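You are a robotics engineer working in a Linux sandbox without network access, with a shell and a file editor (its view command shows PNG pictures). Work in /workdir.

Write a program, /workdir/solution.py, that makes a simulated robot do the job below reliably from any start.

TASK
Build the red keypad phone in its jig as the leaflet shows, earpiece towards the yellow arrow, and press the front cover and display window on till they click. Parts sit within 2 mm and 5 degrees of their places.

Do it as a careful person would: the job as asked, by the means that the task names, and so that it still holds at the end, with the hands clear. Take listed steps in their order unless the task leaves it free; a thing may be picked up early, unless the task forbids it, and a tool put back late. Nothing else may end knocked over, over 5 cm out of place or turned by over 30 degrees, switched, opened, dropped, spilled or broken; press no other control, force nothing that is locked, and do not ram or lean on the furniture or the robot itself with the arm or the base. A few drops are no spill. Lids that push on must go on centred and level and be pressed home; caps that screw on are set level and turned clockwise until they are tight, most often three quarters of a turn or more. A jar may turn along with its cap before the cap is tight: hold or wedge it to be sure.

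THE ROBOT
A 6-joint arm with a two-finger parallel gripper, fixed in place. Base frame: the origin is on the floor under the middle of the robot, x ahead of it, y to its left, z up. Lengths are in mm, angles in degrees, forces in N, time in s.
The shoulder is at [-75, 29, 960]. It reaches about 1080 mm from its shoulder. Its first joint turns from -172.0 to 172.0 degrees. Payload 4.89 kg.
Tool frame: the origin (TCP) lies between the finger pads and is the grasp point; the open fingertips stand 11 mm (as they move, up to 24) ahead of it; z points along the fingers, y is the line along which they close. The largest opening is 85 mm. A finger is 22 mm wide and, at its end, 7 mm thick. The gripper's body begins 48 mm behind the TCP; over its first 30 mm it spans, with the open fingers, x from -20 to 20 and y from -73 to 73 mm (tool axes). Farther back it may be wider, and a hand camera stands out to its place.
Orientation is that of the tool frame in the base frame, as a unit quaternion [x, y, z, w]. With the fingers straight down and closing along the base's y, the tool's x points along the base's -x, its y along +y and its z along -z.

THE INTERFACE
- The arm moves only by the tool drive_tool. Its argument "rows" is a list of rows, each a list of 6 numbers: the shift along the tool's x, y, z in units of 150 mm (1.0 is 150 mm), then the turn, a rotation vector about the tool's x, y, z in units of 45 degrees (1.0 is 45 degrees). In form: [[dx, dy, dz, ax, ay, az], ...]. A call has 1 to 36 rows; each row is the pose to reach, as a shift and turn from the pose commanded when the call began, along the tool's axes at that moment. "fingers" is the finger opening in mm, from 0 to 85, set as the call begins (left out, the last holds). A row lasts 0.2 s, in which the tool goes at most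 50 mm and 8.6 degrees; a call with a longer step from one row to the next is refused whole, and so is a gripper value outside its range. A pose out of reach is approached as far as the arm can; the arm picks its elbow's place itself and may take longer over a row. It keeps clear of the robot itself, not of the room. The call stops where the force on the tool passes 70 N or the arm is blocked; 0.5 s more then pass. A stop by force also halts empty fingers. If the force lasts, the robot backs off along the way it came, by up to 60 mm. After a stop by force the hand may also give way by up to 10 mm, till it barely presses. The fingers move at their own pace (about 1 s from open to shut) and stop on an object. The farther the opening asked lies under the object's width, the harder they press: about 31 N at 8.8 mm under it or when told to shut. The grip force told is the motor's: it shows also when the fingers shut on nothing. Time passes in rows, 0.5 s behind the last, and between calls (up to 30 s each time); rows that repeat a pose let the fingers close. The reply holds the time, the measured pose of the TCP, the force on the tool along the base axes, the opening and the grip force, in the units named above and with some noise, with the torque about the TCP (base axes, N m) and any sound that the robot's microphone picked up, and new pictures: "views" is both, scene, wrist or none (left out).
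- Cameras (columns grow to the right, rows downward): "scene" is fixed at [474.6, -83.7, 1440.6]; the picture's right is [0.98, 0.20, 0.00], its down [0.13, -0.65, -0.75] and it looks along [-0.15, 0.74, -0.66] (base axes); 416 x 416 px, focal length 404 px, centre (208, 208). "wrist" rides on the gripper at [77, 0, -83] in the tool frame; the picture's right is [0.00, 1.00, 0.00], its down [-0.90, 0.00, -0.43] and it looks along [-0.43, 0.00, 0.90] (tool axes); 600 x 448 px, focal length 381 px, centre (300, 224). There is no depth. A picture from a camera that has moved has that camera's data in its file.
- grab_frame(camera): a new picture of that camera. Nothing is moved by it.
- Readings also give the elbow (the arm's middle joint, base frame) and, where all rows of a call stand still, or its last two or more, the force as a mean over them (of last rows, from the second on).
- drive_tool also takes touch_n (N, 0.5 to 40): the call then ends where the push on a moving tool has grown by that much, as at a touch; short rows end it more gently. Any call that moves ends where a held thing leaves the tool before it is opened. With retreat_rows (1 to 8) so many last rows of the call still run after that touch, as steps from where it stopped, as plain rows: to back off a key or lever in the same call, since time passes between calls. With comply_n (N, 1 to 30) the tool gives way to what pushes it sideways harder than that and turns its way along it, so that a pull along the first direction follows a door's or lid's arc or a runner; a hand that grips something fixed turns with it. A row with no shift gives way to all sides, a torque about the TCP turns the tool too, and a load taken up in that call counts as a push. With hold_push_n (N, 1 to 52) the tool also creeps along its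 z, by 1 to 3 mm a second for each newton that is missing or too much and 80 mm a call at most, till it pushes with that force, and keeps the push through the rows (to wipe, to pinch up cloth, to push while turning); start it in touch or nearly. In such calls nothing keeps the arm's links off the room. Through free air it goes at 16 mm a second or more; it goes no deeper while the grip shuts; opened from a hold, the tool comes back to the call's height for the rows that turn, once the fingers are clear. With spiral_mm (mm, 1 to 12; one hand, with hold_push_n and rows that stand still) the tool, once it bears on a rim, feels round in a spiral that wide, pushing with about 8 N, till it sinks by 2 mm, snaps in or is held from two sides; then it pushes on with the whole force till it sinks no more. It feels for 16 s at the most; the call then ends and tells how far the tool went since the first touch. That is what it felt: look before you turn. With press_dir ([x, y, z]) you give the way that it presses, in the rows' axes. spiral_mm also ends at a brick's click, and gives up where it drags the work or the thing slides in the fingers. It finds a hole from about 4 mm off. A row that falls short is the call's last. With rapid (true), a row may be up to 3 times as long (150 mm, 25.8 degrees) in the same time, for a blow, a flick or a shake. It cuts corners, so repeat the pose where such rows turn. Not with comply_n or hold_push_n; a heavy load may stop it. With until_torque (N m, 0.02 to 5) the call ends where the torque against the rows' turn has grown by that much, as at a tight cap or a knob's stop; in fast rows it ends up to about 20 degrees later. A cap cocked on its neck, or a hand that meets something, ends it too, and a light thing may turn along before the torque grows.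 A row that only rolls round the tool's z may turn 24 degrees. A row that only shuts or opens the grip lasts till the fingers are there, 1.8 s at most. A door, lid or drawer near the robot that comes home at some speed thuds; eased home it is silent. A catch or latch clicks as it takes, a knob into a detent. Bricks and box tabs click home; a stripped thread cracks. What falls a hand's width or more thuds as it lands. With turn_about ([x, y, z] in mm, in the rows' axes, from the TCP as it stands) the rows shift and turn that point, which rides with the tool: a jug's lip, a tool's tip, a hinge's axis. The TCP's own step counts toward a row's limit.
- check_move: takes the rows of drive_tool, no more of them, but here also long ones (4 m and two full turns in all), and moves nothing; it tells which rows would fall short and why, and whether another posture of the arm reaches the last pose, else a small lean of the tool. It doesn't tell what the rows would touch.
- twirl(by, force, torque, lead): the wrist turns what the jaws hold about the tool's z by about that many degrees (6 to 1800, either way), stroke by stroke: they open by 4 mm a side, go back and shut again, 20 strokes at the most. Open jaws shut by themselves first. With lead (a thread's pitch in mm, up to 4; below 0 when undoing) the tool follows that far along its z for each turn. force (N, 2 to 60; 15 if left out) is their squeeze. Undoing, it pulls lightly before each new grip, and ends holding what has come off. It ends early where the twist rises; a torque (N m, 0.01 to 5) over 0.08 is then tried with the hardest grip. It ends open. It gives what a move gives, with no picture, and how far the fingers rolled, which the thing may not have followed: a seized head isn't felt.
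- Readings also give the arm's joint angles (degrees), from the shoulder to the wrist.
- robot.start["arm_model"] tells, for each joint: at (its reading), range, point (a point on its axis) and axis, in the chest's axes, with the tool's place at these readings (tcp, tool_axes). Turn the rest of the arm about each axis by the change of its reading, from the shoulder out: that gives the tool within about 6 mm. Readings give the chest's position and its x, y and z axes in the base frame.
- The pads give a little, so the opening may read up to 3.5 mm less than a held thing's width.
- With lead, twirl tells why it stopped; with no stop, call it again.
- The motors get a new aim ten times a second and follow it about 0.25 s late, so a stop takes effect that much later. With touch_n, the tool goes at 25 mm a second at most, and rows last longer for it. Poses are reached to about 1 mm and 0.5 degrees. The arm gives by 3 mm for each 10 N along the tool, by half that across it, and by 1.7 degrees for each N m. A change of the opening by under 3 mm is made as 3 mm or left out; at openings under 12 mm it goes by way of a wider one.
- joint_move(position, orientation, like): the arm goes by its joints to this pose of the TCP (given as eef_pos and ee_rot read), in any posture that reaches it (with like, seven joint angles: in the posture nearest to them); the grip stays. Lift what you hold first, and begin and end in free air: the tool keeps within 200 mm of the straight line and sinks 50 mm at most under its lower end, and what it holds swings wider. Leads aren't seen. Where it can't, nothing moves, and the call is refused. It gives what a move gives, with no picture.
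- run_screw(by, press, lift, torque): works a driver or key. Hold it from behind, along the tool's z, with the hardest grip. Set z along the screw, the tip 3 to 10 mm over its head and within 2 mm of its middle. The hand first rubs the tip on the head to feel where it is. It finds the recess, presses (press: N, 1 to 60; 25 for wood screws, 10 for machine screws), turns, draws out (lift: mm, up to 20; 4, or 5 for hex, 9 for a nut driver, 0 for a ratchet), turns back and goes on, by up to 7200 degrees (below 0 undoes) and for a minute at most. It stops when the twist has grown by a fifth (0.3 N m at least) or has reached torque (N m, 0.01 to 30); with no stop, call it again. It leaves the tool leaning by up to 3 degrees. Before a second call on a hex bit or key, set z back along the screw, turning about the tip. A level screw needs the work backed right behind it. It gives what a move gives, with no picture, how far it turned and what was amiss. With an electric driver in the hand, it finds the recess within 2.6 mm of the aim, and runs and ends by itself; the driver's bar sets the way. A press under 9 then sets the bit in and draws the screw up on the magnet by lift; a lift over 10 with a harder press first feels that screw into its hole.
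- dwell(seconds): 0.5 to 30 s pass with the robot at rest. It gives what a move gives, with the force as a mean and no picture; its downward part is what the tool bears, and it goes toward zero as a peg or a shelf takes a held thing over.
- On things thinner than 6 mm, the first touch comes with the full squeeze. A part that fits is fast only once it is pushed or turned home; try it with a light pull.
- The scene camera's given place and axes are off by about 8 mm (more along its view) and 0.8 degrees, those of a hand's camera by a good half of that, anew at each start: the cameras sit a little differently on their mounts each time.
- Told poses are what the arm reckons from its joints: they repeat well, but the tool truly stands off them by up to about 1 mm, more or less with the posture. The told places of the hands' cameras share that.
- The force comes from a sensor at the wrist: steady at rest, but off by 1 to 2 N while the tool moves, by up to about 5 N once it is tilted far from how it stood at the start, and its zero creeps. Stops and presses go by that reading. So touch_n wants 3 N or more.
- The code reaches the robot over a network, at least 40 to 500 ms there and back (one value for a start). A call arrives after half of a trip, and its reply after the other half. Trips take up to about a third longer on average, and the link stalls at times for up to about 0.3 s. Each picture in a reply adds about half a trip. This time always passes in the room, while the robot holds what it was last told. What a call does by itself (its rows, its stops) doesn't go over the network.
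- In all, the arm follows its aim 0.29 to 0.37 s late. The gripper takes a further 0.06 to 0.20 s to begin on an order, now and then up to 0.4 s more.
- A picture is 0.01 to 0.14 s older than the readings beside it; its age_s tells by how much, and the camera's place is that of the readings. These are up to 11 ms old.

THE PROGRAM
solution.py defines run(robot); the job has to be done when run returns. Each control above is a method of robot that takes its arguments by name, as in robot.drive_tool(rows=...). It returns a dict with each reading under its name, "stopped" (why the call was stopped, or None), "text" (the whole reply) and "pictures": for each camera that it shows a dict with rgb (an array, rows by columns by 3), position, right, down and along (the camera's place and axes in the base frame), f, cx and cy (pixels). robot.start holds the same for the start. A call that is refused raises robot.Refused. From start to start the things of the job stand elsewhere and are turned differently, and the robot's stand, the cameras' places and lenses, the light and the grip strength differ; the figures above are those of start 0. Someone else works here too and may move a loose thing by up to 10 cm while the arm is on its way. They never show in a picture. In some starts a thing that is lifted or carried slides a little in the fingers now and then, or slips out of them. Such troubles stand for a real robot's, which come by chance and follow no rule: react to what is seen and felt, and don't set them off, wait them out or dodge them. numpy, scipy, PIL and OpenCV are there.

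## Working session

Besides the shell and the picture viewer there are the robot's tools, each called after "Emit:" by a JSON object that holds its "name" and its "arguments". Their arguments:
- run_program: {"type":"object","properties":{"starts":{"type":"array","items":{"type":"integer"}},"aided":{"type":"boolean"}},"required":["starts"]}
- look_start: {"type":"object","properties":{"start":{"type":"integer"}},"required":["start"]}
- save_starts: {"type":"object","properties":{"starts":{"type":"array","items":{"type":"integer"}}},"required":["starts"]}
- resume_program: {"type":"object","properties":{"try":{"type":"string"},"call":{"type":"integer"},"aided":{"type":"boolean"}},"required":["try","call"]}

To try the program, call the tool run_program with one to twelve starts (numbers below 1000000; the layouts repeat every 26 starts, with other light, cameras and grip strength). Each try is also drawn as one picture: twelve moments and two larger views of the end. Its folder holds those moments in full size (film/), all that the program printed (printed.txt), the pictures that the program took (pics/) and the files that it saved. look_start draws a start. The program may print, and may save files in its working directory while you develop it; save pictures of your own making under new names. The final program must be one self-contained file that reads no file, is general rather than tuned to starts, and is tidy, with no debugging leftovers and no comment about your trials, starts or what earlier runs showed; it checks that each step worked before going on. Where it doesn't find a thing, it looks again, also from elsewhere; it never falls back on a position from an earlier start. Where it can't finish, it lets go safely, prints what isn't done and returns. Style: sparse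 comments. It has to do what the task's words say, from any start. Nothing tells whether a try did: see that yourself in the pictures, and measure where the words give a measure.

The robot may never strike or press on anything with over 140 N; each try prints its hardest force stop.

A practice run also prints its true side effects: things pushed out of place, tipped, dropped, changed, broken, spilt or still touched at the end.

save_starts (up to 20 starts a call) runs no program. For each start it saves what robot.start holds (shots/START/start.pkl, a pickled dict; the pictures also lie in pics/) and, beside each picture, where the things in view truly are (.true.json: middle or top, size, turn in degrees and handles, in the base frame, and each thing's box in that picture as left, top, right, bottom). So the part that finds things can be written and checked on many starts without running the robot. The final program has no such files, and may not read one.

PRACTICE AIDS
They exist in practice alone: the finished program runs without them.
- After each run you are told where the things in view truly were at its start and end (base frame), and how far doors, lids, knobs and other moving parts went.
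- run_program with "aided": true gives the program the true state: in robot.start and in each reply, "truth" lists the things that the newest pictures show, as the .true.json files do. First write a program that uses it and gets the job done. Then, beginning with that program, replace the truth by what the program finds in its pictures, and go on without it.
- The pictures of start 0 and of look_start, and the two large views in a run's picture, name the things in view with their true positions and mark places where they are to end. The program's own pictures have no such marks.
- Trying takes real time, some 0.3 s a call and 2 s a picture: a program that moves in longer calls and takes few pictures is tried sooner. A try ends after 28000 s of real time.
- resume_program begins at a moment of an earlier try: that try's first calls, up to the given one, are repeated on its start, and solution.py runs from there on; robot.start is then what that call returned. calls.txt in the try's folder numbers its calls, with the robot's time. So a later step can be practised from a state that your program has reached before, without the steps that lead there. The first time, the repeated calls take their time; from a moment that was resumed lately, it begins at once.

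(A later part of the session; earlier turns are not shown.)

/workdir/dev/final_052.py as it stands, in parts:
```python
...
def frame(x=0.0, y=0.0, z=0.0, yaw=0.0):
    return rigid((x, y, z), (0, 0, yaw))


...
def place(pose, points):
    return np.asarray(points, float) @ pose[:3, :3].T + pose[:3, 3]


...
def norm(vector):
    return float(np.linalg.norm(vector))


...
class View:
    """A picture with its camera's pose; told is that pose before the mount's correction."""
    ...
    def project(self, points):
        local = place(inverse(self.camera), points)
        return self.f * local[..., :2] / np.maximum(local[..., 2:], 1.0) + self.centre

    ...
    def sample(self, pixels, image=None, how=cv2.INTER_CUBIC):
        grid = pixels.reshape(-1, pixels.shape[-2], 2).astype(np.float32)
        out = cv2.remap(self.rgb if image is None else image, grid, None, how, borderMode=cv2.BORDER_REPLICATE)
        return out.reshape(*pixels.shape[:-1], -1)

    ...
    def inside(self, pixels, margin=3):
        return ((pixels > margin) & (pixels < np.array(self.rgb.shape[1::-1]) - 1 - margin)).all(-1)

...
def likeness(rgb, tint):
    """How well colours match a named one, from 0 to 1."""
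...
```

Emit:
{"name": "run_program", "arguments": {"starts": [112,113,114,115,116,117,118,119,120,121,122,123]}}

```text
start 112: the program ran to its end; ended at 1240 s after 559 calls; force stops 0; side effects: none; picture: runs/062_start112/film.png
truly, at the start (base frame, mm): red back shell middle [370.0, 704.0, 750.0], turned 137.0 degrees; small white battery middle [322.0, 931.0, 755.0], turned -48.0 degrees; round loudspeaker middle [741.0, 501.0, 755.0], turned -48.0 degrees; orange aerial block middle [266.0, 880.0, 755.0], turned -48.0 degrees; blue shaker motor middle [704.0, 468.0, 755.0], turned -48.0 degrees; long green circuit board middle [341.0, 850.0, 754.0], turned -48.0 degrees; small display middle [666.0, 526.0, 754.0], turned -48.0 degrees; rubber key mat middle [728.0, 581.0, 756.0], turned -48.0 degrees; red front cover middle [619.0, 614.0, 749.0], turned -30.0 degrees; display window middle [789.0, 537.0, 754.0], turned -48.0 degrees
truly, at the end (base frame, mm): red back shell middle [538.0, 736.0, 758.0], turned -45.0 degrees; long green circuit board middle [538.0, 735.0, 762.0], turned -45.0 degrees; small display middle [554.0, 751.0, 764.0], turned -45.0 degrees; rubber key mat middle [521.0, 718.0, 766.0], turned -45.0 degrees; red front cover middle [538.0, 736.0, 764.0], turned -45.0 degrees; display window middle [554.0, 752.0, 769.0], turned -45.0 degrees; keypad phone leaflet middle [767.0, 809.0, 873.0], turned -42.0 degrees; left phone parts board middle [346.0, 845.0, 746.0], turned -48.0 degrees; right phone parts board middle [695.0, 561.0, 746.0], turned -48.0 degrees; green swab tube middle [221.0, 960.0, 777.0], turned -45.0 degrees
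shaker motor: it slipped out of the fingers
earpiece: it slipped out of the fingers
The phone is built.

start 113: the program ran to its end; ended at 787 s after 399 calls; force stops 0; side effects: none; picture: runs/062_start113/film.png
truly, at the start (base frame, mm): red back shell middle [321.0, 719.0, 749.0], turned 58.0 degrees; small white battery middle [298.0, 902.0, 755.0], turned -32.0 degrees; round loudspeaker middle [635.0, 443.0, 755.0], turned -64.0 degrees; orange aerial block middle [258.0, 839.0, 755.0], turned -32.0 degrees; long green circuit board middle [339.0, 830.0, 754.0], turned -32.0 degrees; small display middle [569.0, 486.0, 754.0], turned -64.0 degrees; silver earpiece middle [240.0, 809.0, 754.0], turned -32.0 degrees; rubber key mat middle [643.0, 523.0, 756.0], turned -64.0 degrees; red front cover middle [570.0, 575.0, 749.0], turned -64.0 degrees; display window middle [691.0, 465.0, 754.0], turned -64.0 degrees
truly, at the end (base frame, mm): red back shell middle [502.0, 701.0, 758.0], turned -45.0 degrees; small display middle [519.0, 717.0, 764.0], turned -44.0 degrees; rubber key mat middle [486.0, 684.0, 766.0], turned -44.0 degrees; red front cover middle [502.0, 701.0, 764.0], turned -45.0 degrees; display window middle [519.0, 717.0, 769.0], turned -45.0 degrees; keypad phone leaflet middle [656.0, 878.0, 873.0], turned -41.0 degrees; left phone parts board middle [345.0, 826.0, 746.0], turned -32.0 degrees; right phone parts board middle [605.0, 513.0, 746.0], turned -64.0 degrees; blue pump cap middle [247.0, 952.0, 753.0], turned -45.0 degrees; green swab tube middle [186.0, 924.0, 777.0], turned -45.0 degrees; white spray pump middle [208.0, 991.0, 758.0], turned -45.0 degrees
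display window: the fingers missed it
The phone is built.

start 114: the program ran to its end; ended at 996 s after 493 calls; force stops 0; side effects: none; picture: runs/062_start114/film.png
truly, at the start (base frame, mm): red back shell middle [384.0, 394.0, 746.0], turned -31.0 degrees; small white battery middle [222.0, 790.0, 755.0], turned -34.0 degrees; round loudspeaker middle [620.0, 434.0, 755.0], turned -45.0 degrees; orange aerial block middle [180.0, 728.0, 755.0], turned -34.0 degrees; blue shaker motor middle [585.0, 398.0, 755.0], turned -45.0 degrees; long green circuit board middle [260.0, 716.0, 754.0], turned -34.0 degrees; small display middle [544.0, 453.0, 754.0], turned -45.0 degrees; silver earpiece middle [160.0, 699.0, 754.0], turned -34.0 degrees; rubber key mat middle [602.0, 512.0, 756.0], turned -45.0 degrees; red front cover middle [500.0, 536.0, 749.0], turned 145.0 degrees; display window middle [666.0, 473.0, 754.0], turned -45.0 degrees; right phone parts board middle [570.0, 490.0, 746.0], turned -45.0 degrees; left phone parts board middle [266.0, 712.0, 746.0], turned -34.0 degrees
truly, at the end (base frame, mm): red back shell middle [431.0, 630.0, 758.0], turned -45.0 degrees; long green circuit board middle [430.0, 630.0, 762.0], turned -45.0 degrees; small display middle [447.0, 647.0, 764.0], turned -45.0 degrees; rubber key mat middle [414.0, 614.0, 766.0], turned -45.0 degrees; red front cover middle [431.0, 630.0, 764.0], turned -45.0 degrees; display window middle [448.0, 647.0, 769.0], turned -45.0 degrees; keypad phone leaflet middle [619.0, 788.0, 873.0], turned -50.0 degrees; left phone parts board middle [266.0, 712.0, 746.0], turned -34.0 degrees; right phone parts board middle [570.0, 490.0, 746.0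], turned -45.0 degrees; blue pump cap middle [176.0, 881.0, 753.0], turned -45.0 degrees; green swab tube middle [115.0, 854.0, 777.0], turned -45.0 degrees; white spray pump middle [137.0, 921.0, 758.0], turned -45.0 degrees
display: it slipped out of the fingers
key mat: it slipped out of the fingers
key mat: something is in the way of the fingers
The phone is built.

start 115: the program ran to its end; ended at 726 s after 381 calls; force stops 0; side effects: none; picture: runs/062_start115/film.png
truly, at the start (base frame, mm): red back shell middle [300.0, 657.0, 750.0], turned -75.0 degrees; small white battery middle [283.0, 886.0, 755.0], turned -47.0 degrees; round loudspeaker middle [553.0, 365.0, 755.0], turned -54.0 degrees; orange aerial block middle [229.0, 834.0, 755.0], turned -47.0 degrees; blue shaker motor middle [513.0, 336.0, 755.0], turned -54.0 degrees; long green circuit board middle [304.0, 805.0, 754.0], turned -47.0 degrees; small display middle [481.0, 397.0, 754.0], turned -54.0 degrees; rubber key mat middle [548.0, 446.0, 756.0], turned -54.0 degrees; red front cover middle [466.0, 484.0, 749.0], turned -54.0 degrees; display window middle [604.0, 397.0, 754.0], turned -54.0 degrees; right phone parts board middle [513.0, 429.0, 746.0], turned -54.0 degrees
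truly, at the end (base frame, mm): red back shell middle [466.0, 665.0, 758.0], turned -45.0 degrees; small display middle [482.0, 682.0, 764.0], turned -44.0 degrees; rubber key mat middle [450.0, 648.0, 766.0], turned -44.0 degrees; red front cover middle [466.0, 665.0, 764.0], turned -45.0 degrees; display window middle [483.0, 681.0, 769.0], turned -45.0 degrees; keypad phone leaflet middle [616.0, 856.0, 873.0], turned -43.0 degrees; left phone parts board middle [309.0, 800.0, 746.0], turned -47.0 degrees; right phone parts board middle [513.0, 429.0, 746.0], turned -54.0 degrees; blue pump cap middle [212.0, 916.0, 753.0], turned -45.0 degrees; green swab tube middle [151.0, 889.0, 777.0], turned -45.0 degrees; white spray pump middle [173.0, 956.0, 758.0], turned -45.0 degrees
The phone is built.

start 116: the program ran to its end; ended at 891 s after 396 calls; force stops 0; side effects: none; picture: runs/062_start116/film.png
truly, at the start (base frame, mm): red back shell middle [361.0, 630.0, 746.0], turned 61.0 degrees; small white battery middle [184.0, 921.0, 755.0], turned -29.0 degrees; round loudspeaker middle [620.0, 586.0, 755.0], turned -43.0 degrees; orange aerial block middle [148.0, 855.0, 755.0], turned -29.0 degrees; blue shaker motor middle [586.0, 550.0, 755.0], turned -43.0 degrees; long green circuit board middle [229.0, 850.0, 754.0], turned -29.0 degrees; small display middle [542.0, 603.0, 754.0], turned -43.0 degrees; rubber key mat middle [599.0, 664.0, 756.0], turned -43.0 degrees; red front cover middle [511.0, 686.0, 749.0], turned -43.0 degrees; display window middle [664.0, 627.0, 754.0], turned -43.0 degrees
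truly, at the end (base frame, mm): red back shell middle [431.0, 771.0, 758.0], turned -45.0 degrees; small display middle [448.0, 788.0, 764.0], turned -45.0 degrees; rubber key mat middle [415.0, 755.0, 766.0], turned -45.0 degrees; red front cover middle [431.0, 771.0, 764.0], turned -45.0 degrees; display window middle [448.0, 788.0, 769.0], turned -45.0 degrees; keypad phone leaflet middle [608.0, 967.0, 873.0], turned -57.0 degrees; right phone parts board middle [568.0, 641.0, 746.0], turned -43.0 degrees; left phone parts board middle [235.0, 847.0, 746.0], turned -29.0 degrees; blue pump cap middle [177.0, 1022.0, 753.0], turned -45.0 degrees
The phone is built.

start 117: the program ran to its end; ended at 789 s after 372 calls; force stops 0; side effects: none; picture: runs/062_start117/film.png
truly, at the start (base frame, mm): red back shell middle [416.0, 738.0, 751.0], turned 128.0 degrees; small white battery middle [288.0, 828.0, 755.0], turned -35.0 degrees; round loudspeaker middle [635.0, 337.0, 755.0], turned -60.0 degrees; orange aerial block middle [244.0, 767.0, 755.0], turned -35.0 degrees; blue shaker motor middle [591.0, 312.0, 755.0], turned -60.0 degrees; long green circuit board middle [324.0, 754.0, 754.0], turned -35.0 degrees; small display middle [566.0, 376.0, 754.0], turned -60.0 degrees; rubber key mat middle [638.0, 417.0, 756.0], turned -60.0 degrees; red front cover middle [562.0, 464.0, 749.0], turned -60.0 degrees; display window middle [689.0, 362.0, 754.0], turned -60.0 degrees; right phone parts board middle [602.0, 404.0, 746.0], turned -60.0 degrees
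truly, at the end (base frame, mm): red back shell middle [502.0, 630.0, 758.0], turned -45.0 degrees; long green circuit board middle [502.0, 630.0, 762.0], turned -45.0 degrees; small display middle [519.0, 647.0, 764.0], turned -46.0 degrees; rubber key mat middle [485.0, 614.0, 766.0], turned -46.0 degrees; red front cover middle [502.0, 630.0, 764.0], turned -45.0 degrees; display window middle [519.0, 646.0, 769.0], turned -45.0 degrees; keypad phone leaflet middle [601.0, 873.0, 873.0], turned -49.0 degrees; left phone parts board middle [330.0, 750.0, 746.0], turned -35.0 degrees; right phone parts board middle [602.0, 404.0, 746.0], turned -60.0 degrees; blue pump cap middle [247.0, 881.0, 753.0], turned -45.0 degrees; green swab tube middle [186.0, 853.0, 777.0], turned -45.0 degrees; white spray pump middle [208.0, 921.0, 758.0], turned -45.0 degrees
The phone is built.

start 118: the program ran to its end; ended at 907 s after 456 calls; force stops 0; side effects: none; picture: runs/062_start118/film.png
truly, at the start (base frame, mm): red back shell middle [111.0, 741.0, 746.0], turned -137.0 degrees; small white battery middle [301.0, 954.0, 755.0], turned -43.0 degrees; round loudspeaker middle [661.0, 510.0, 755.0], turned -27.0 degrees; orange aerial block middle [250.0, 899.0, 755.0], turned -43.0 degrees; blue shaker motor middle [638.0, 466.0, 755.0], turned -27.0 degrees; long green circuit board middle [327.0, 874.0, 754.0], turned -43.0 degrees; small display middle [582.0, 506.0, 754.0], turned -27.0 degrees; silver earpiece middle [226.0, 873.0, 754.0], turned -43.0 degrees; rubber key mat middle [620.0, 580.0, 756.0], turned -27.0 degrees; red front cover middle [530.0, 578.0, 749.0], turned -27.0 degrees; display window middle [693.0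, 561.0, 754.0], turned -27.0 degrees
truly, at the end (base frame, mm): red back shell middle [467.0, 736.0, 758.0], turned -45.0 degrees; small display middle [484.0, 752.0, 764.0], turned -46.0 degrees; rubber key mat middle [450.0, 719.0, 766.0], turned -46.0 degrees; red front cover middle [467.0, 736.0, 764.0], turned -45.0 degrees; display window middle [484.0, 752.0, 769.0], turned -45.0 degrees; keypad phone leaflet middle [638.0, 875.0, 873.0], turned -48.0 degrees; left phone parts board middle [332.0, 870.0, 746.0], turned -43.0 degrees; right phone parts board middle [596.0, 549.0, 746.0], turned -27.0 degrees; green swab tube middle [151.0, 960.0, 777.0], turned -45.0 degrees
battery: it slipped out of the fingers
shaker motor: it slipped out of the fingers
The phone is built.

start 119: the program ran to its end; ended at 870 s after 428 calls; force stops 0; side effects: none; picture: runs/062_start119/film.png
truly, at the start (base frame, mm): red back shell middle [184.0, 617.0, 751.0], turned -74.0 degrees; small white battery middle [183.0, 823.0, 755.0], turned -57.0 degrees; round loudspeaker middle [505.0, 418.0, 755.0], turned -15.0 degrees; orange aerial block middle [121.0, 781.0, 755.0], turned -57.0 degrees; long green circuit board middle [190.0, 740.0, 754.0], turned -57.0 degrees; small display middle [429.0, 397.0, 754.0], turned -15.0 degrees; silver earpiece middle [91.0, 762.0, 754.0], turned -57.0 degrees; rubber key mat middle [450.0, 477.0, 756.0], turned -15.0 degrees; red front cover middle [363.0, 456.0, 749.0], turned -15.0 degrees; display window middle [525.0, 474.0, 754.0], turned -15.0 degrees
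truly, at the end (base frame, mm): red back shell middle [396.0, 665.0, 758.0], turned -45.0 degrees; small display middle [412.0, 682.0, 764.0], turned -45.0 degrees; rubber key mat middle [379.0, 649.0, 766.0], turned -44.0 degrees; red front cover middle [396.0, 665.0, 764.0], turned -45.0 degrees; display window middle [412.0, 682.0, 769.0], turned -45.0 degrees; keypad phone leaflet middle [600.0, 805.0, 873.0], turned -54.0 degrees; left phone parts board middle [194.0, 734.0, 746.0], turned -57.0 degrees; right phone parts board middle [434.0, 442.0, 746.0], turned -15.0 degrees; blue pump cap middle [141.0, 916.0, 753.0], turned -45.0 degrees; green swab tube middle [80.0, 889.0, 777.0], turned -45.0 degrees; white spray pump middle [101.0, 956.0, 758.0], turned -45.0 degrees
display: it slipped out of the fingers
The phone is built.

start 120: the program ran to its end; ended at 768 s after 394 calls; force stops 0; side effects: none; picture: runs/062_start120/film.png
truly, at the start (base frame, mm): red back shell middle [224.0, 753.0, 746.0], turned 36.0 degrees; small white battery middle [348.0, 930.0, 755.0], turned -48.0 degrees; round loudspeaker middle [688.0, 495.0, 755.0], turned -46.0 degrees; orange aerial block middle [293.0, 880.0, 755.0], turned -48.0 degrees; blue shaker motor middle [652.0, 460.0, 755.0], turned -46.0 degrees; long green circuit board middle [368.0, 849.0, 754.0], turned -48.0 degrees; small display middle [612.0, 516.0, 754.0], turned -46.0 degrees; rubber key mat middle [671.0, 574.0, 756.0], turned -46.0 degrees; red front cover middle [585.0, 600.0, 749.0], turned -46.0 degrees; display window middle [734.0, 533.0, 754.0], turned -46.0 degrees; right phone parts board middle [639.0, 552.0, 746.0], turned -46.0 degrees
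truly, at the end (base frame, mm): red back shell middle [502.0, 700.0, 758.0], turned -45.0 degrees; long green circuit board middle [501.0, 700.0, 762.0], turned -45.0 degrees; small display middle [518.0, 716.0, 764.0], turned -45.0 degrees; rubber key mat middle [485.0, 683.0, 766.0], turned -45.0 degrees; red front cover middle [502.0, 700.0, 764.0], turned -45.0 degrees; display window middle [518.0, 717.0, 769.0], turned -45.0 degrees; keypad phone leaflet middle [644.0, 917.0, 873.0], turned -36.0 degrees; left phone parts board middle [372.0, 844.0, 746.0], turned -48.0 degrees; right phone parts board middle [639.0, 552.0, 746.0], turned -46.0 degrees
The phone is built.

start 121: the program ran to its end; ended at 954 s after 403 calls; force stops 0; side effects: none; picture: runs/062_start121/film.png
truly, at the start (base frame, mm): red back shell middle [310.0, 736.0, 749.0], turned 21.0 degrees; small white battery middle [284.0, 950.0, 755.0], turned -30.0 degrees; round loudspeaker middle [622.0, 514.0, 755.0], turned -33.0 degrees; orange aerial block middle [246.0, 885.0, 755.0], turned -30.0 degrees; blue shaker motor middle [594.0, 472.0, 755.0], turned -33.0 degrees; long green circuit board middle [327.0, 879.0, 754.0], turned -30.0 degrees; small display middle [543.0, 518.0, 754.0], turned -33.0 degrees; rubber key mat middle [589.0, 587.0, 756.0], turned -33.0 degrees; red front cover middle [499.0, 595.0, 749.0], turned -33.0 degrees; display window middle [659.0, 561.0, 754.0], turned -33.0 degrees
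truly, at the end (base frame, mm): red back shell middle [502.0, 771.0, 758.0], turned -45.0 degrees; long green circuit board middle [502.0, 771.0, 762.0], turned -45.0 degrees; small display middle [519.0, 788.0, 764.0], turned -45.0 degrees; rubber key mat middle [485.0, 755.0, 766.0], turned -45.0 degrees; red front cover middle [502.0, 771.0, 764.0], turned -45.0 degrees; display window middle [519.0, 788.0, 769.0], turned -45.0 degrees; keypad phone leaflet middle [668.0, 972.0, 873.0], turned -51.0 degrees; left phone parts board middle [333.0, 875.0, 746.0], turned -30.0 degrees; right phone parts board middle [562.0, 559.0, 746.0], turned -33.0 degrees; blue pump cap middle [247.0, 1022.0, 753.0], turned -45.0 degrees; green swab tube middle [186.0, 995.0, 777.0], turned -45.0 degrees; white spray pump middle [208.0, 1062.0, 758.0], turned -45.0 degrees
The phone is built.

start 122: the program ran to its end; ended at 790 s after 389 calls; force stops 0; side effects: none; picture: runs/062_start122/film.png
truly, at the start (base frame, mm): red back shell middle [384.0, 577.0, 746.0], turned -125.0 degrees; small white battery middle [316.0, 920.0, 755.0], turned -43.0 degrees; round loudspeaker middle [698.0, 460.0, 755.0], turned -42.0 degrees; orange aerial block middle [265.0, 865.0, 755.0], turned -43.0 degrees; blue shaker motor middle [664.0, 423.0, 755.0], turned -42.0 degrees; long green circuit board middle [343.0, 841.0, 754.0], turned -43.0 degrees; small display middle [620.0, 476.0, 754.0], turned -42.0 degrees; silver earpiece middle [241.0, 839.0, 754.0], turned -43.0 degrees; rubber key mat middle [676.0, 537.0, 756.0], turned -42.0 degrees; red front cover middle [589.0, 559.0, 749.0], turned -42.0 degrees; display window middle [742.0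, 501.0, 754.0], turned -42.0 degrees; right phone parts board middle [645.0, 514.0, 746.0], turned -42.0 degrees
truly, at the end (base frame, mm): red back shell middle [502.0, 701.0, 758.0], turned -45.0 degrees; long green circuit board middle [502.0, 700.0, 762.0], turned -45.0 degrees; small display middle [519.0, 717.0, 764.0], turned -45.0 degrees; rubber key mat middle [486.0, 684.0, 766.0], turned -45.0 degrees; red front cover middle [502.0, 701.0, 764.0], turned -45.0 degrees; display window middle [519.0, 717.0, 769.0], turned -45.0 degrees; keypad phone leaflet middle [646.0, 885.0, 873.0], turned -38.0 degrees; left phone parts board middle [348.0, 836.0, 746.0], turned -43.0 degrees; right phone parts board middle [645.0, 514.0, 746.0], turned -42.0 degrees; blue pump cap middle [247.0, 952.0, 753.0], turned -45.0 degrees; green swab tube middle [186.0, 924.0, 777.0], turned -45.0 degrees; white spray pump middle [208.0, 991.0, 758.0], turned -45.0 degrees
The phone is built.

start 123: the program ran to its end; ended at 842 s after 434 calls; force stops 0; side effects: none; picture: runs/062_start123/film.png
truly, at the start (base frame, mm): red back shell middle [66.0, 694.0, 746.0], turned 52.0 degrees; small white battery middle [248.0, 937.0, 755.0], turned -43.0 degrees; round loudspeaker middle [550.0, 442.0, 755.0], turned -73.0 degrees; orange aerial block middle [197.0, 882.0, 755.0], turned -43.0 degrees; blue shaker motor middle [502.0, 427.0, 755.0], turned -73.0 degrees; long green circuit board middle [275.0, 858.0, 754.0], turned -43.0 degrees; small display middle [492.0, 494.0, 754.0], turned -73.0 degrees; rubber key mat middle [571.0, 519.0, 756.0], turned -73.0 degrees; red front cover middle [506.0, 582.0, 749.0], turned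 -73.0 degrees; display window middle [609.0, 455.0, 754.0], turned -73.0 degrees
truly, at the end (base frame, mm): red back shell middle [431.0, 701.0, 758.0], turned -45.0 degrees; long green circuit board middle [431.0, 701.0, 762.0], turned -45.0 degrees; small display middle [448.0, 717.0, 764.0], turned -45.0 degrees; rubber key mat middle [415.0, 684.0, 766.0], turned -45.0 degrees; red front cover middle [431.0, 701.0, 764.0], turned -45.0 degrees; display window middle [448.0, 717.0, 769.0], turned -45.0 degrees; keypad phone leaflet middle [592.0, 868.0, 873.0], turned -51.0 degrees; left phone parts board middle [280.0, 853.0, 746.0], turned -43.0 degrees; right phone parts board middle [532.0, 515.0, 746.0], turned -73.0 degrees
The phone is built.
```

```bash
cd /workdir && cat dev/ver.py && ls runs/062_start112 && python dev/ver.py 062_start112:538:736 062_start113:502:701 062_start114:431:630 062_start115:466:665 062_start116:431:771 062_start117:502:630 && cp /tmp/a.png /tmp/a1.png && python dev/ver.py 062_start118:467:736 062_start119:396:665 062_start120:502:700 062_start121:502:771 062_start122:502:701 062_start123:431:701 && cp /tmp/a.png /tmp/a2.png
```

```text
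import sys,glob,json,cv2,numpy as np
exec(open('/workdir/dev/final_052.py').read())
rows=[[],[],[]]
for a in sys.argv[1:]:
    run,x,y=a.split(':');jig=frame(float(x),float(y),752,-45)
    fs=sorted(glob.glob(f'/workdir/runs/{run}/pics/*_wrist.png'),key=lambda s:int(s.split('/')[-1].split('_')[0]))
    g=np.dstack(np.meshgrid(np.arange(-40,40,.5),np.arange(90,-80,-.5),8.0))
    best=[None]*3
    for f in fs:
        j=json.load(open(f[:-4]+'.json'));j['rgb']=cv2.imread(f)[...,::-1];v=View(j)
        d=norm(v.camera[:3,3]-jig[:3,3])
        if not(140<d<330) or not v.inside(v.project(place(jig,np.c_[rect(40,90),[8]*4]))).all(): continue
        im=v.sample(v.project(place(jig,g)))
        def n(t,x0,x1,y0,y1): return (likeness(im[2*(90-y1):2*(90-y0),2*(x0+40):2*(x1+40)],t)>.5).mean()
        if n('blue',-5,35,10,48)>.015 and n('white',-15,15,-35,5)>.15 and n('green',-20,20,-60,60)<.02 and n('red',-20,20,44,58)>.3: best[0]=im
        if n('dark',-15,15,-40,-15)>.2 and n('red',-15,15,46,56)<.2 and n('red',-15,15,-56,-46)<.3 and n('yellow',-15,15,66,89)>.02: best[1]=im
        if n('red',-24,24,46,60)>.5 and n('dark',-15,15,-40,-15)>.3: best[2]=im
    for r,b in zip(rows,best):
        b=np.zeros((340,160,3)) if b is None else b
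        b=np.ascontiguousarray(b.clip(0,255).astype(np.uint8)[...,::-1]);cv2.putText(b,run.split('start')[1],(2,14),0,.5,(0,0,255),1);r.append(b)
cv2.imwrite('/tmp/a.png',np.vstack([np.hstack(r) for r in rows]))
calls.txt
film
film.png
pics
printed.txt
solution.py
```

View /tmp/a1.png

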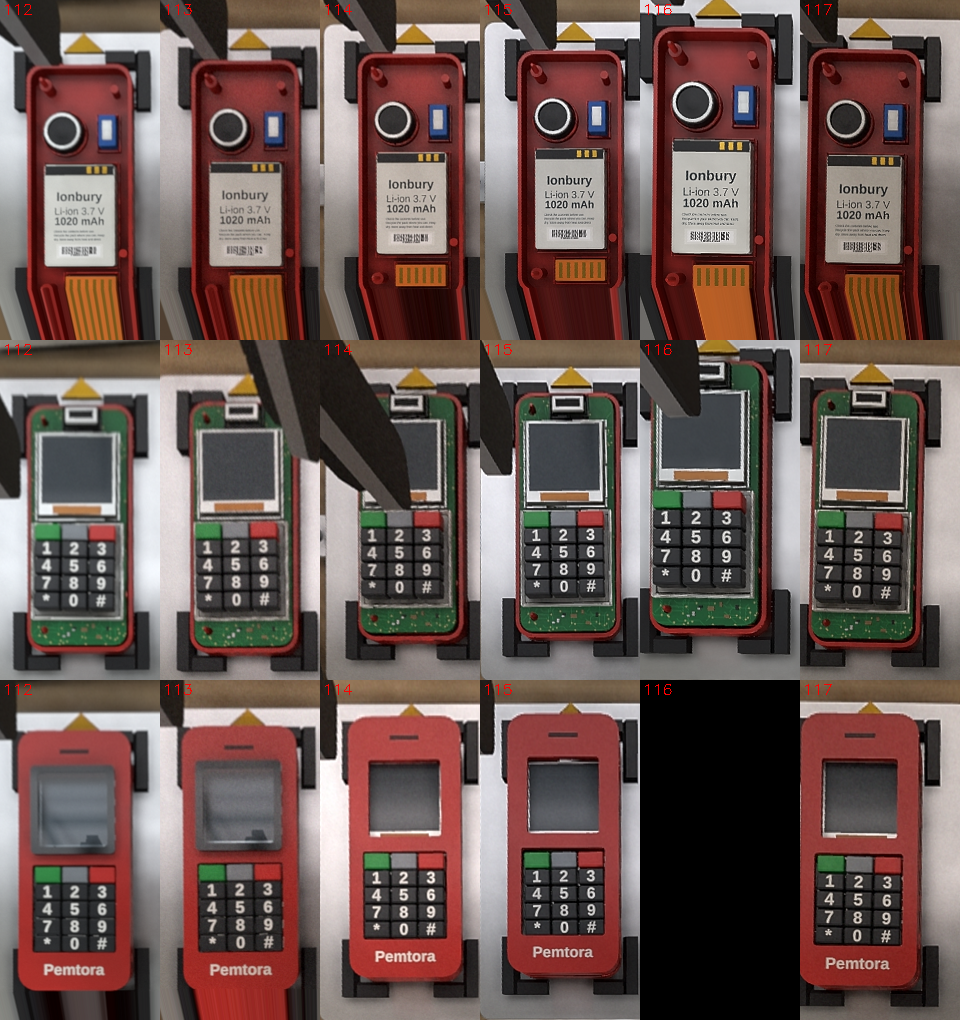

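View /tmp/a2.png

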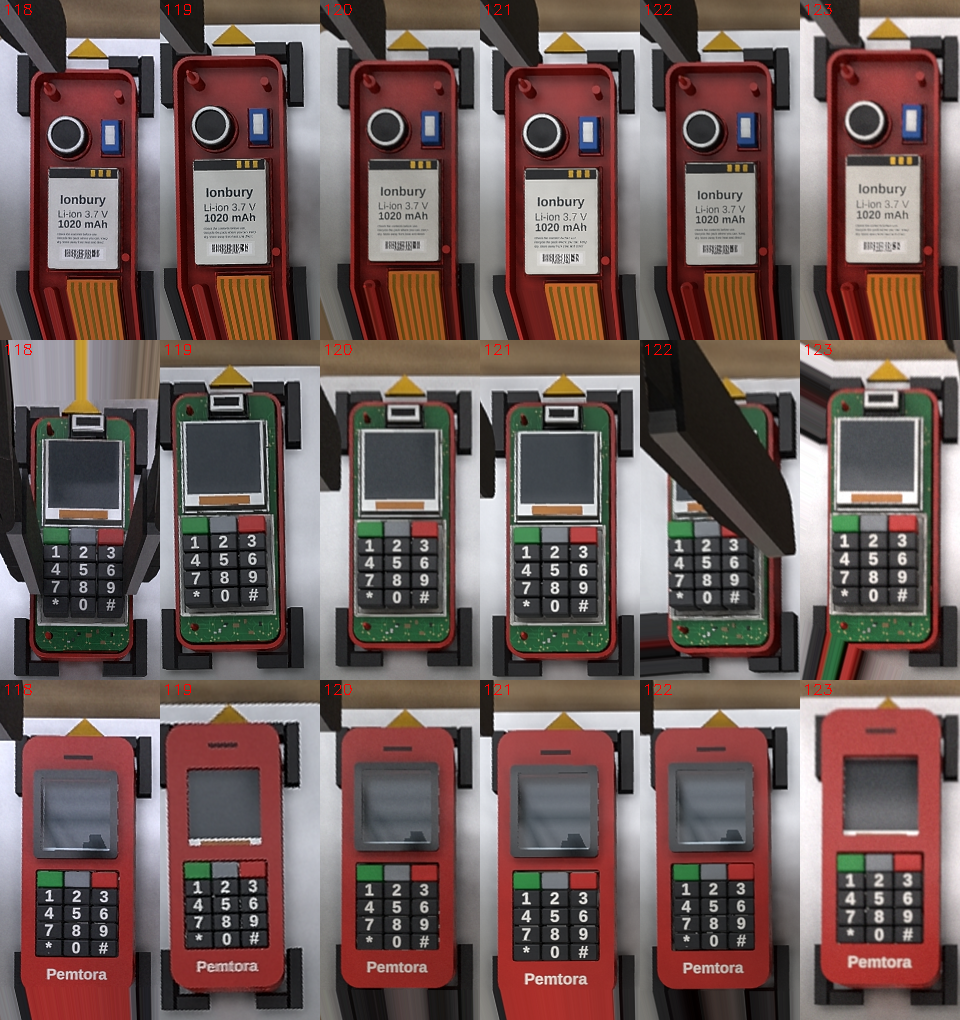

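```bash
cd /workdir && cat > dev/ver2.py <<'E'
import sys,glob,json,cv2,numpy as np
exec(open('/workdir/dev/final_052.py').read())
rows=[[],[]]
for a in sys.argv[1:]:
    run,x,y=a.split(':');jig=frame(float(x),float(y),752,-45)
    fs=sorted(glob.glob(f'/workdir/runs/{run}/pics/*_wrist.png'),key=lambda s:int(s.split('/')[-1].split('_')[0]))
    best=[None]*2
    for f in fs:
        j=json.load(open(f[:-4]+'.json'));j['rgb']=cv2.imread(f)[...,::-1];v=View(j)
        d=norm(v.camera[:3,3]-jig[:3,3])
        if not(100<d<330): continue
        for k,(y0,y1) in enumerate(((-75,-25),(30,80))):
            g=np.dstack(np.meshgrid(np.arange(-36,36,.45),np.arange(y1,y0,-.45),8.0+3*k))
            px=v.project(place(jig,g))
            if not v.inside(px[15:-20,25:-25]).all(): continue
            im=v.sample(px)
            n=lambda t:(likeness(im,t)>.5).mean()
            if k==0 and n('orange')>.03 and n('green')<.02 and n('white')>.08 and n('red')>.15: best[0]=im
            if k==1 and n('green')>.1 and n('silver')>.03 and n('yellow')>.005: best[1]=im
    for r,b in zip(rows,best):
        b=np.zeros((112,160,3)) if b is None else b
        b=np.ascontiguousarray(b.clip(0,255).astype(np.uint8)[...,::-1]);cv2.putText(b,run.split('start')[1],(2,14),0,.5,(0,0,255),1);r.append(b)
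out=[np.hstack(r[i:i+6]) for r in rows for i in range(0,len(r),6)]
cv2.imwrite('/tmp/a.png',np.vstack(out))
E
python dev/ver2.py 062_start112:538:736 062_start113:502:701 062_start114:431:630 062_start115:466:665 062_start116:431:771 062_start117:502:630 062_start118:467:736 062_start119:396:665 062_start120:502:700 062_start121:502:771 062_start122:502:701 062_start123:431:701; grep -ci "click\|snap" runs/062_start1*/calls.txt; head -c 600 runs/062_start116/calls.txt
```

```text
runs/062_start112/calls.txt:0
runs/062_start113/calls.txt:0
runs/062_start114/calls.txt:0
runs/062_start115/calls.txt:0
runs/062_start116/calls.txt:0
runs/062_start117/calls.txt:0
runs/062_start118/calls.txt:0
runs/062_start119/calls.txt:0
runs/062_start120/calls.txt:0
runs/062_start121/calls.txt:0
runs/062_start122/calls.txt:0
runs/062_start123/calls.txt:0
1 12.8 s drive_tool
2 13.2 s grab_frame
3 20.6 s drive_tool
4 20.9 s grab_frame
5 23.8 s drive_tool
6 28.9 s drive_tool
7 31.4 s drive_tool
8 32.9 s drive_tool
9 36.1 s drive_tool
10 36.5 s grab_frame
11 39.1 s drive_tool
12 39.5 s grab_frame
13 43.4 s drive_tool
14 43.8 s grab_frame
15 46.8 s drive_tool
16 47.1 s grab_frame
17 50.1 s drive_tool
18 50.5 s grab_frame
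19 54.4 s drive_tool
20 54.8 s grab_frame
21 57.3 s drive_tool
22 57.8 s grab_frame
23 64.7 s drive_tool
24 65.1 s grab_frame
25 68.0 s drive_tool
26 68.5 s grab_frame
27 71.2 s drive_tool
28 71.6 s grab_frame
29 74.4 s drive_tool
```

View /tmp/a.png

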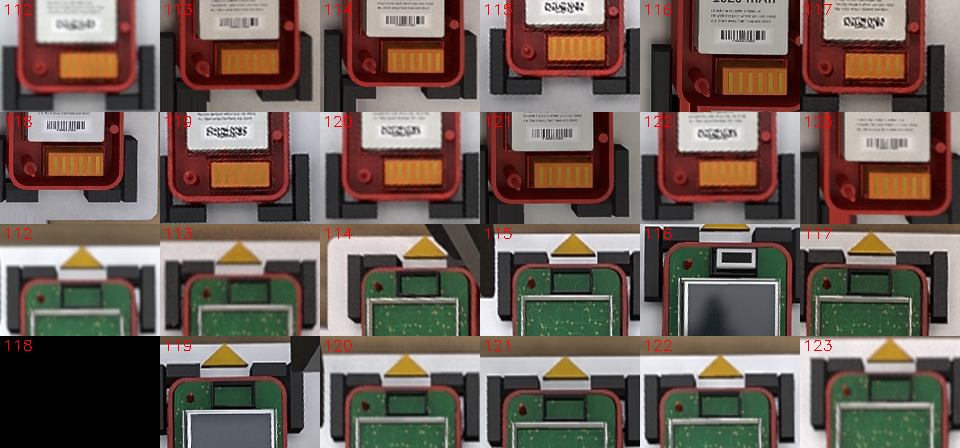

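View /workdir/runs/062_start116/film.png

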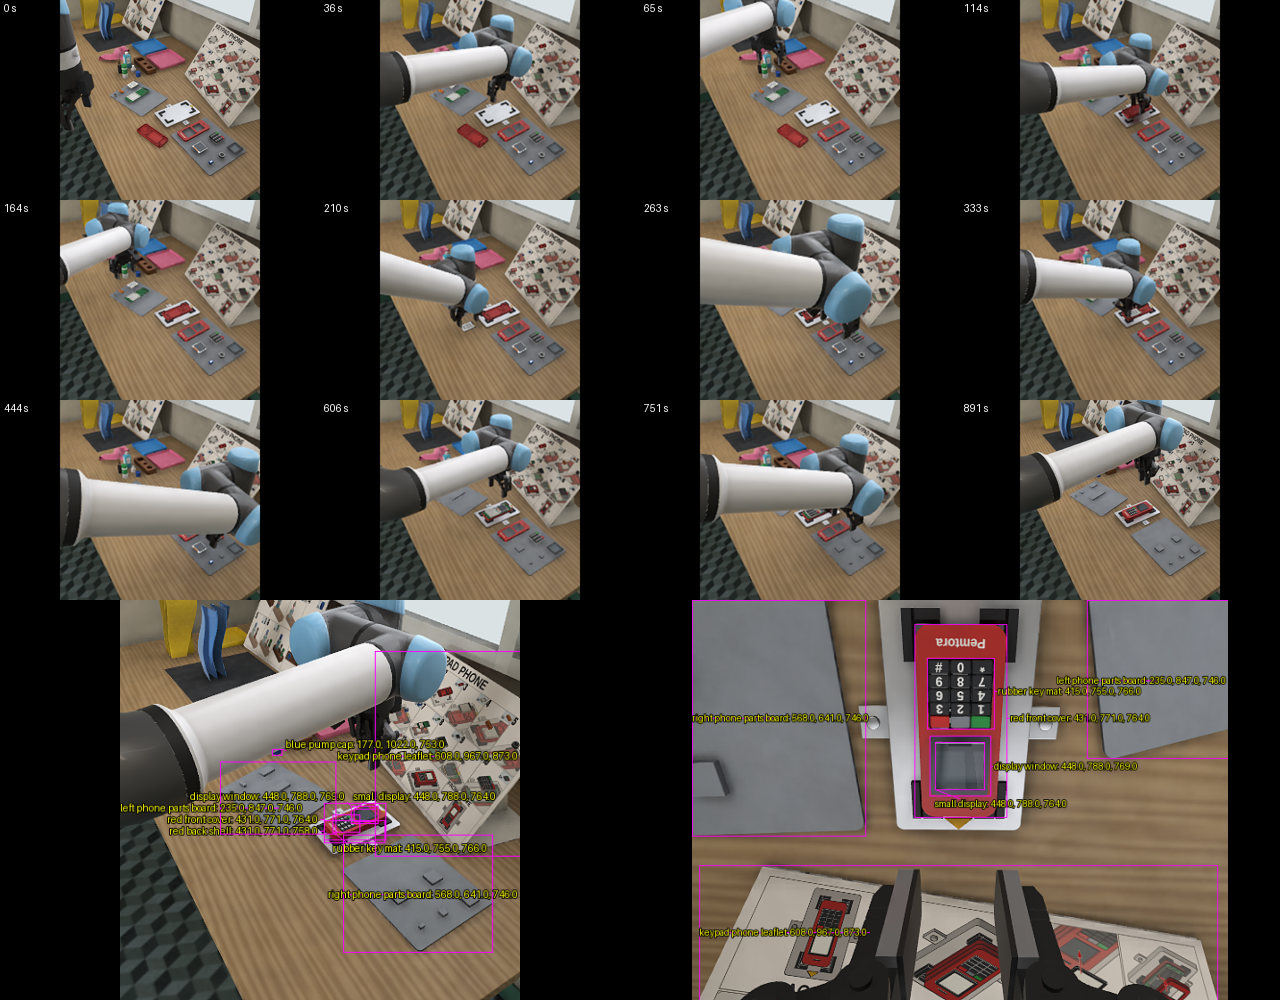

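```bash
cd /workdir && cat > /tmp/e.py <<'E'
import sys,glob,json,cv2,numpy as np
exec(open('/workdir/dev/final_052.py').read())
run,x,y='062_start122',502,701;jig=frame(float(x),float(y),752,-45)
fs=sorted(glob.glob(f'/workdir/runs/{run}/pics/*_wrist.png'),key=lambda s:int(s.split('/')[-1].split('_')[0]))
T=[]
for f in fs[-42:]:
    j=json.load(open(f[:-4]+'.json'));j['rgb']=cv2.imread(f)[...,::-1];v=View(j)
    g=np.dstack(np.meshgrid(np.arange(-36,36,.45),np.arange(80,30,-.45),11.0))
    px=v.project(place(jig,g))
    if not v.inside(px[15:-20,25:-25]).all(): continue
    b=np.ascontiguousarray(v.sample(px).clip(0,255).astype(np.uint8)[...,::-1]);cv2.putText(b,f.split('/')[-1][:3],(2,14),0,.5,(0,0,255),1);T.append(b)
T+=[T[0]*0]*(-len(T)%6)
cv2.imwrite('/tmp/a.png',np.vstack([np.hstack(T[i:i+6]) for i in range(0,len(T),6)]))
E
python /tmp/e.py
```

```text
(no output)
```

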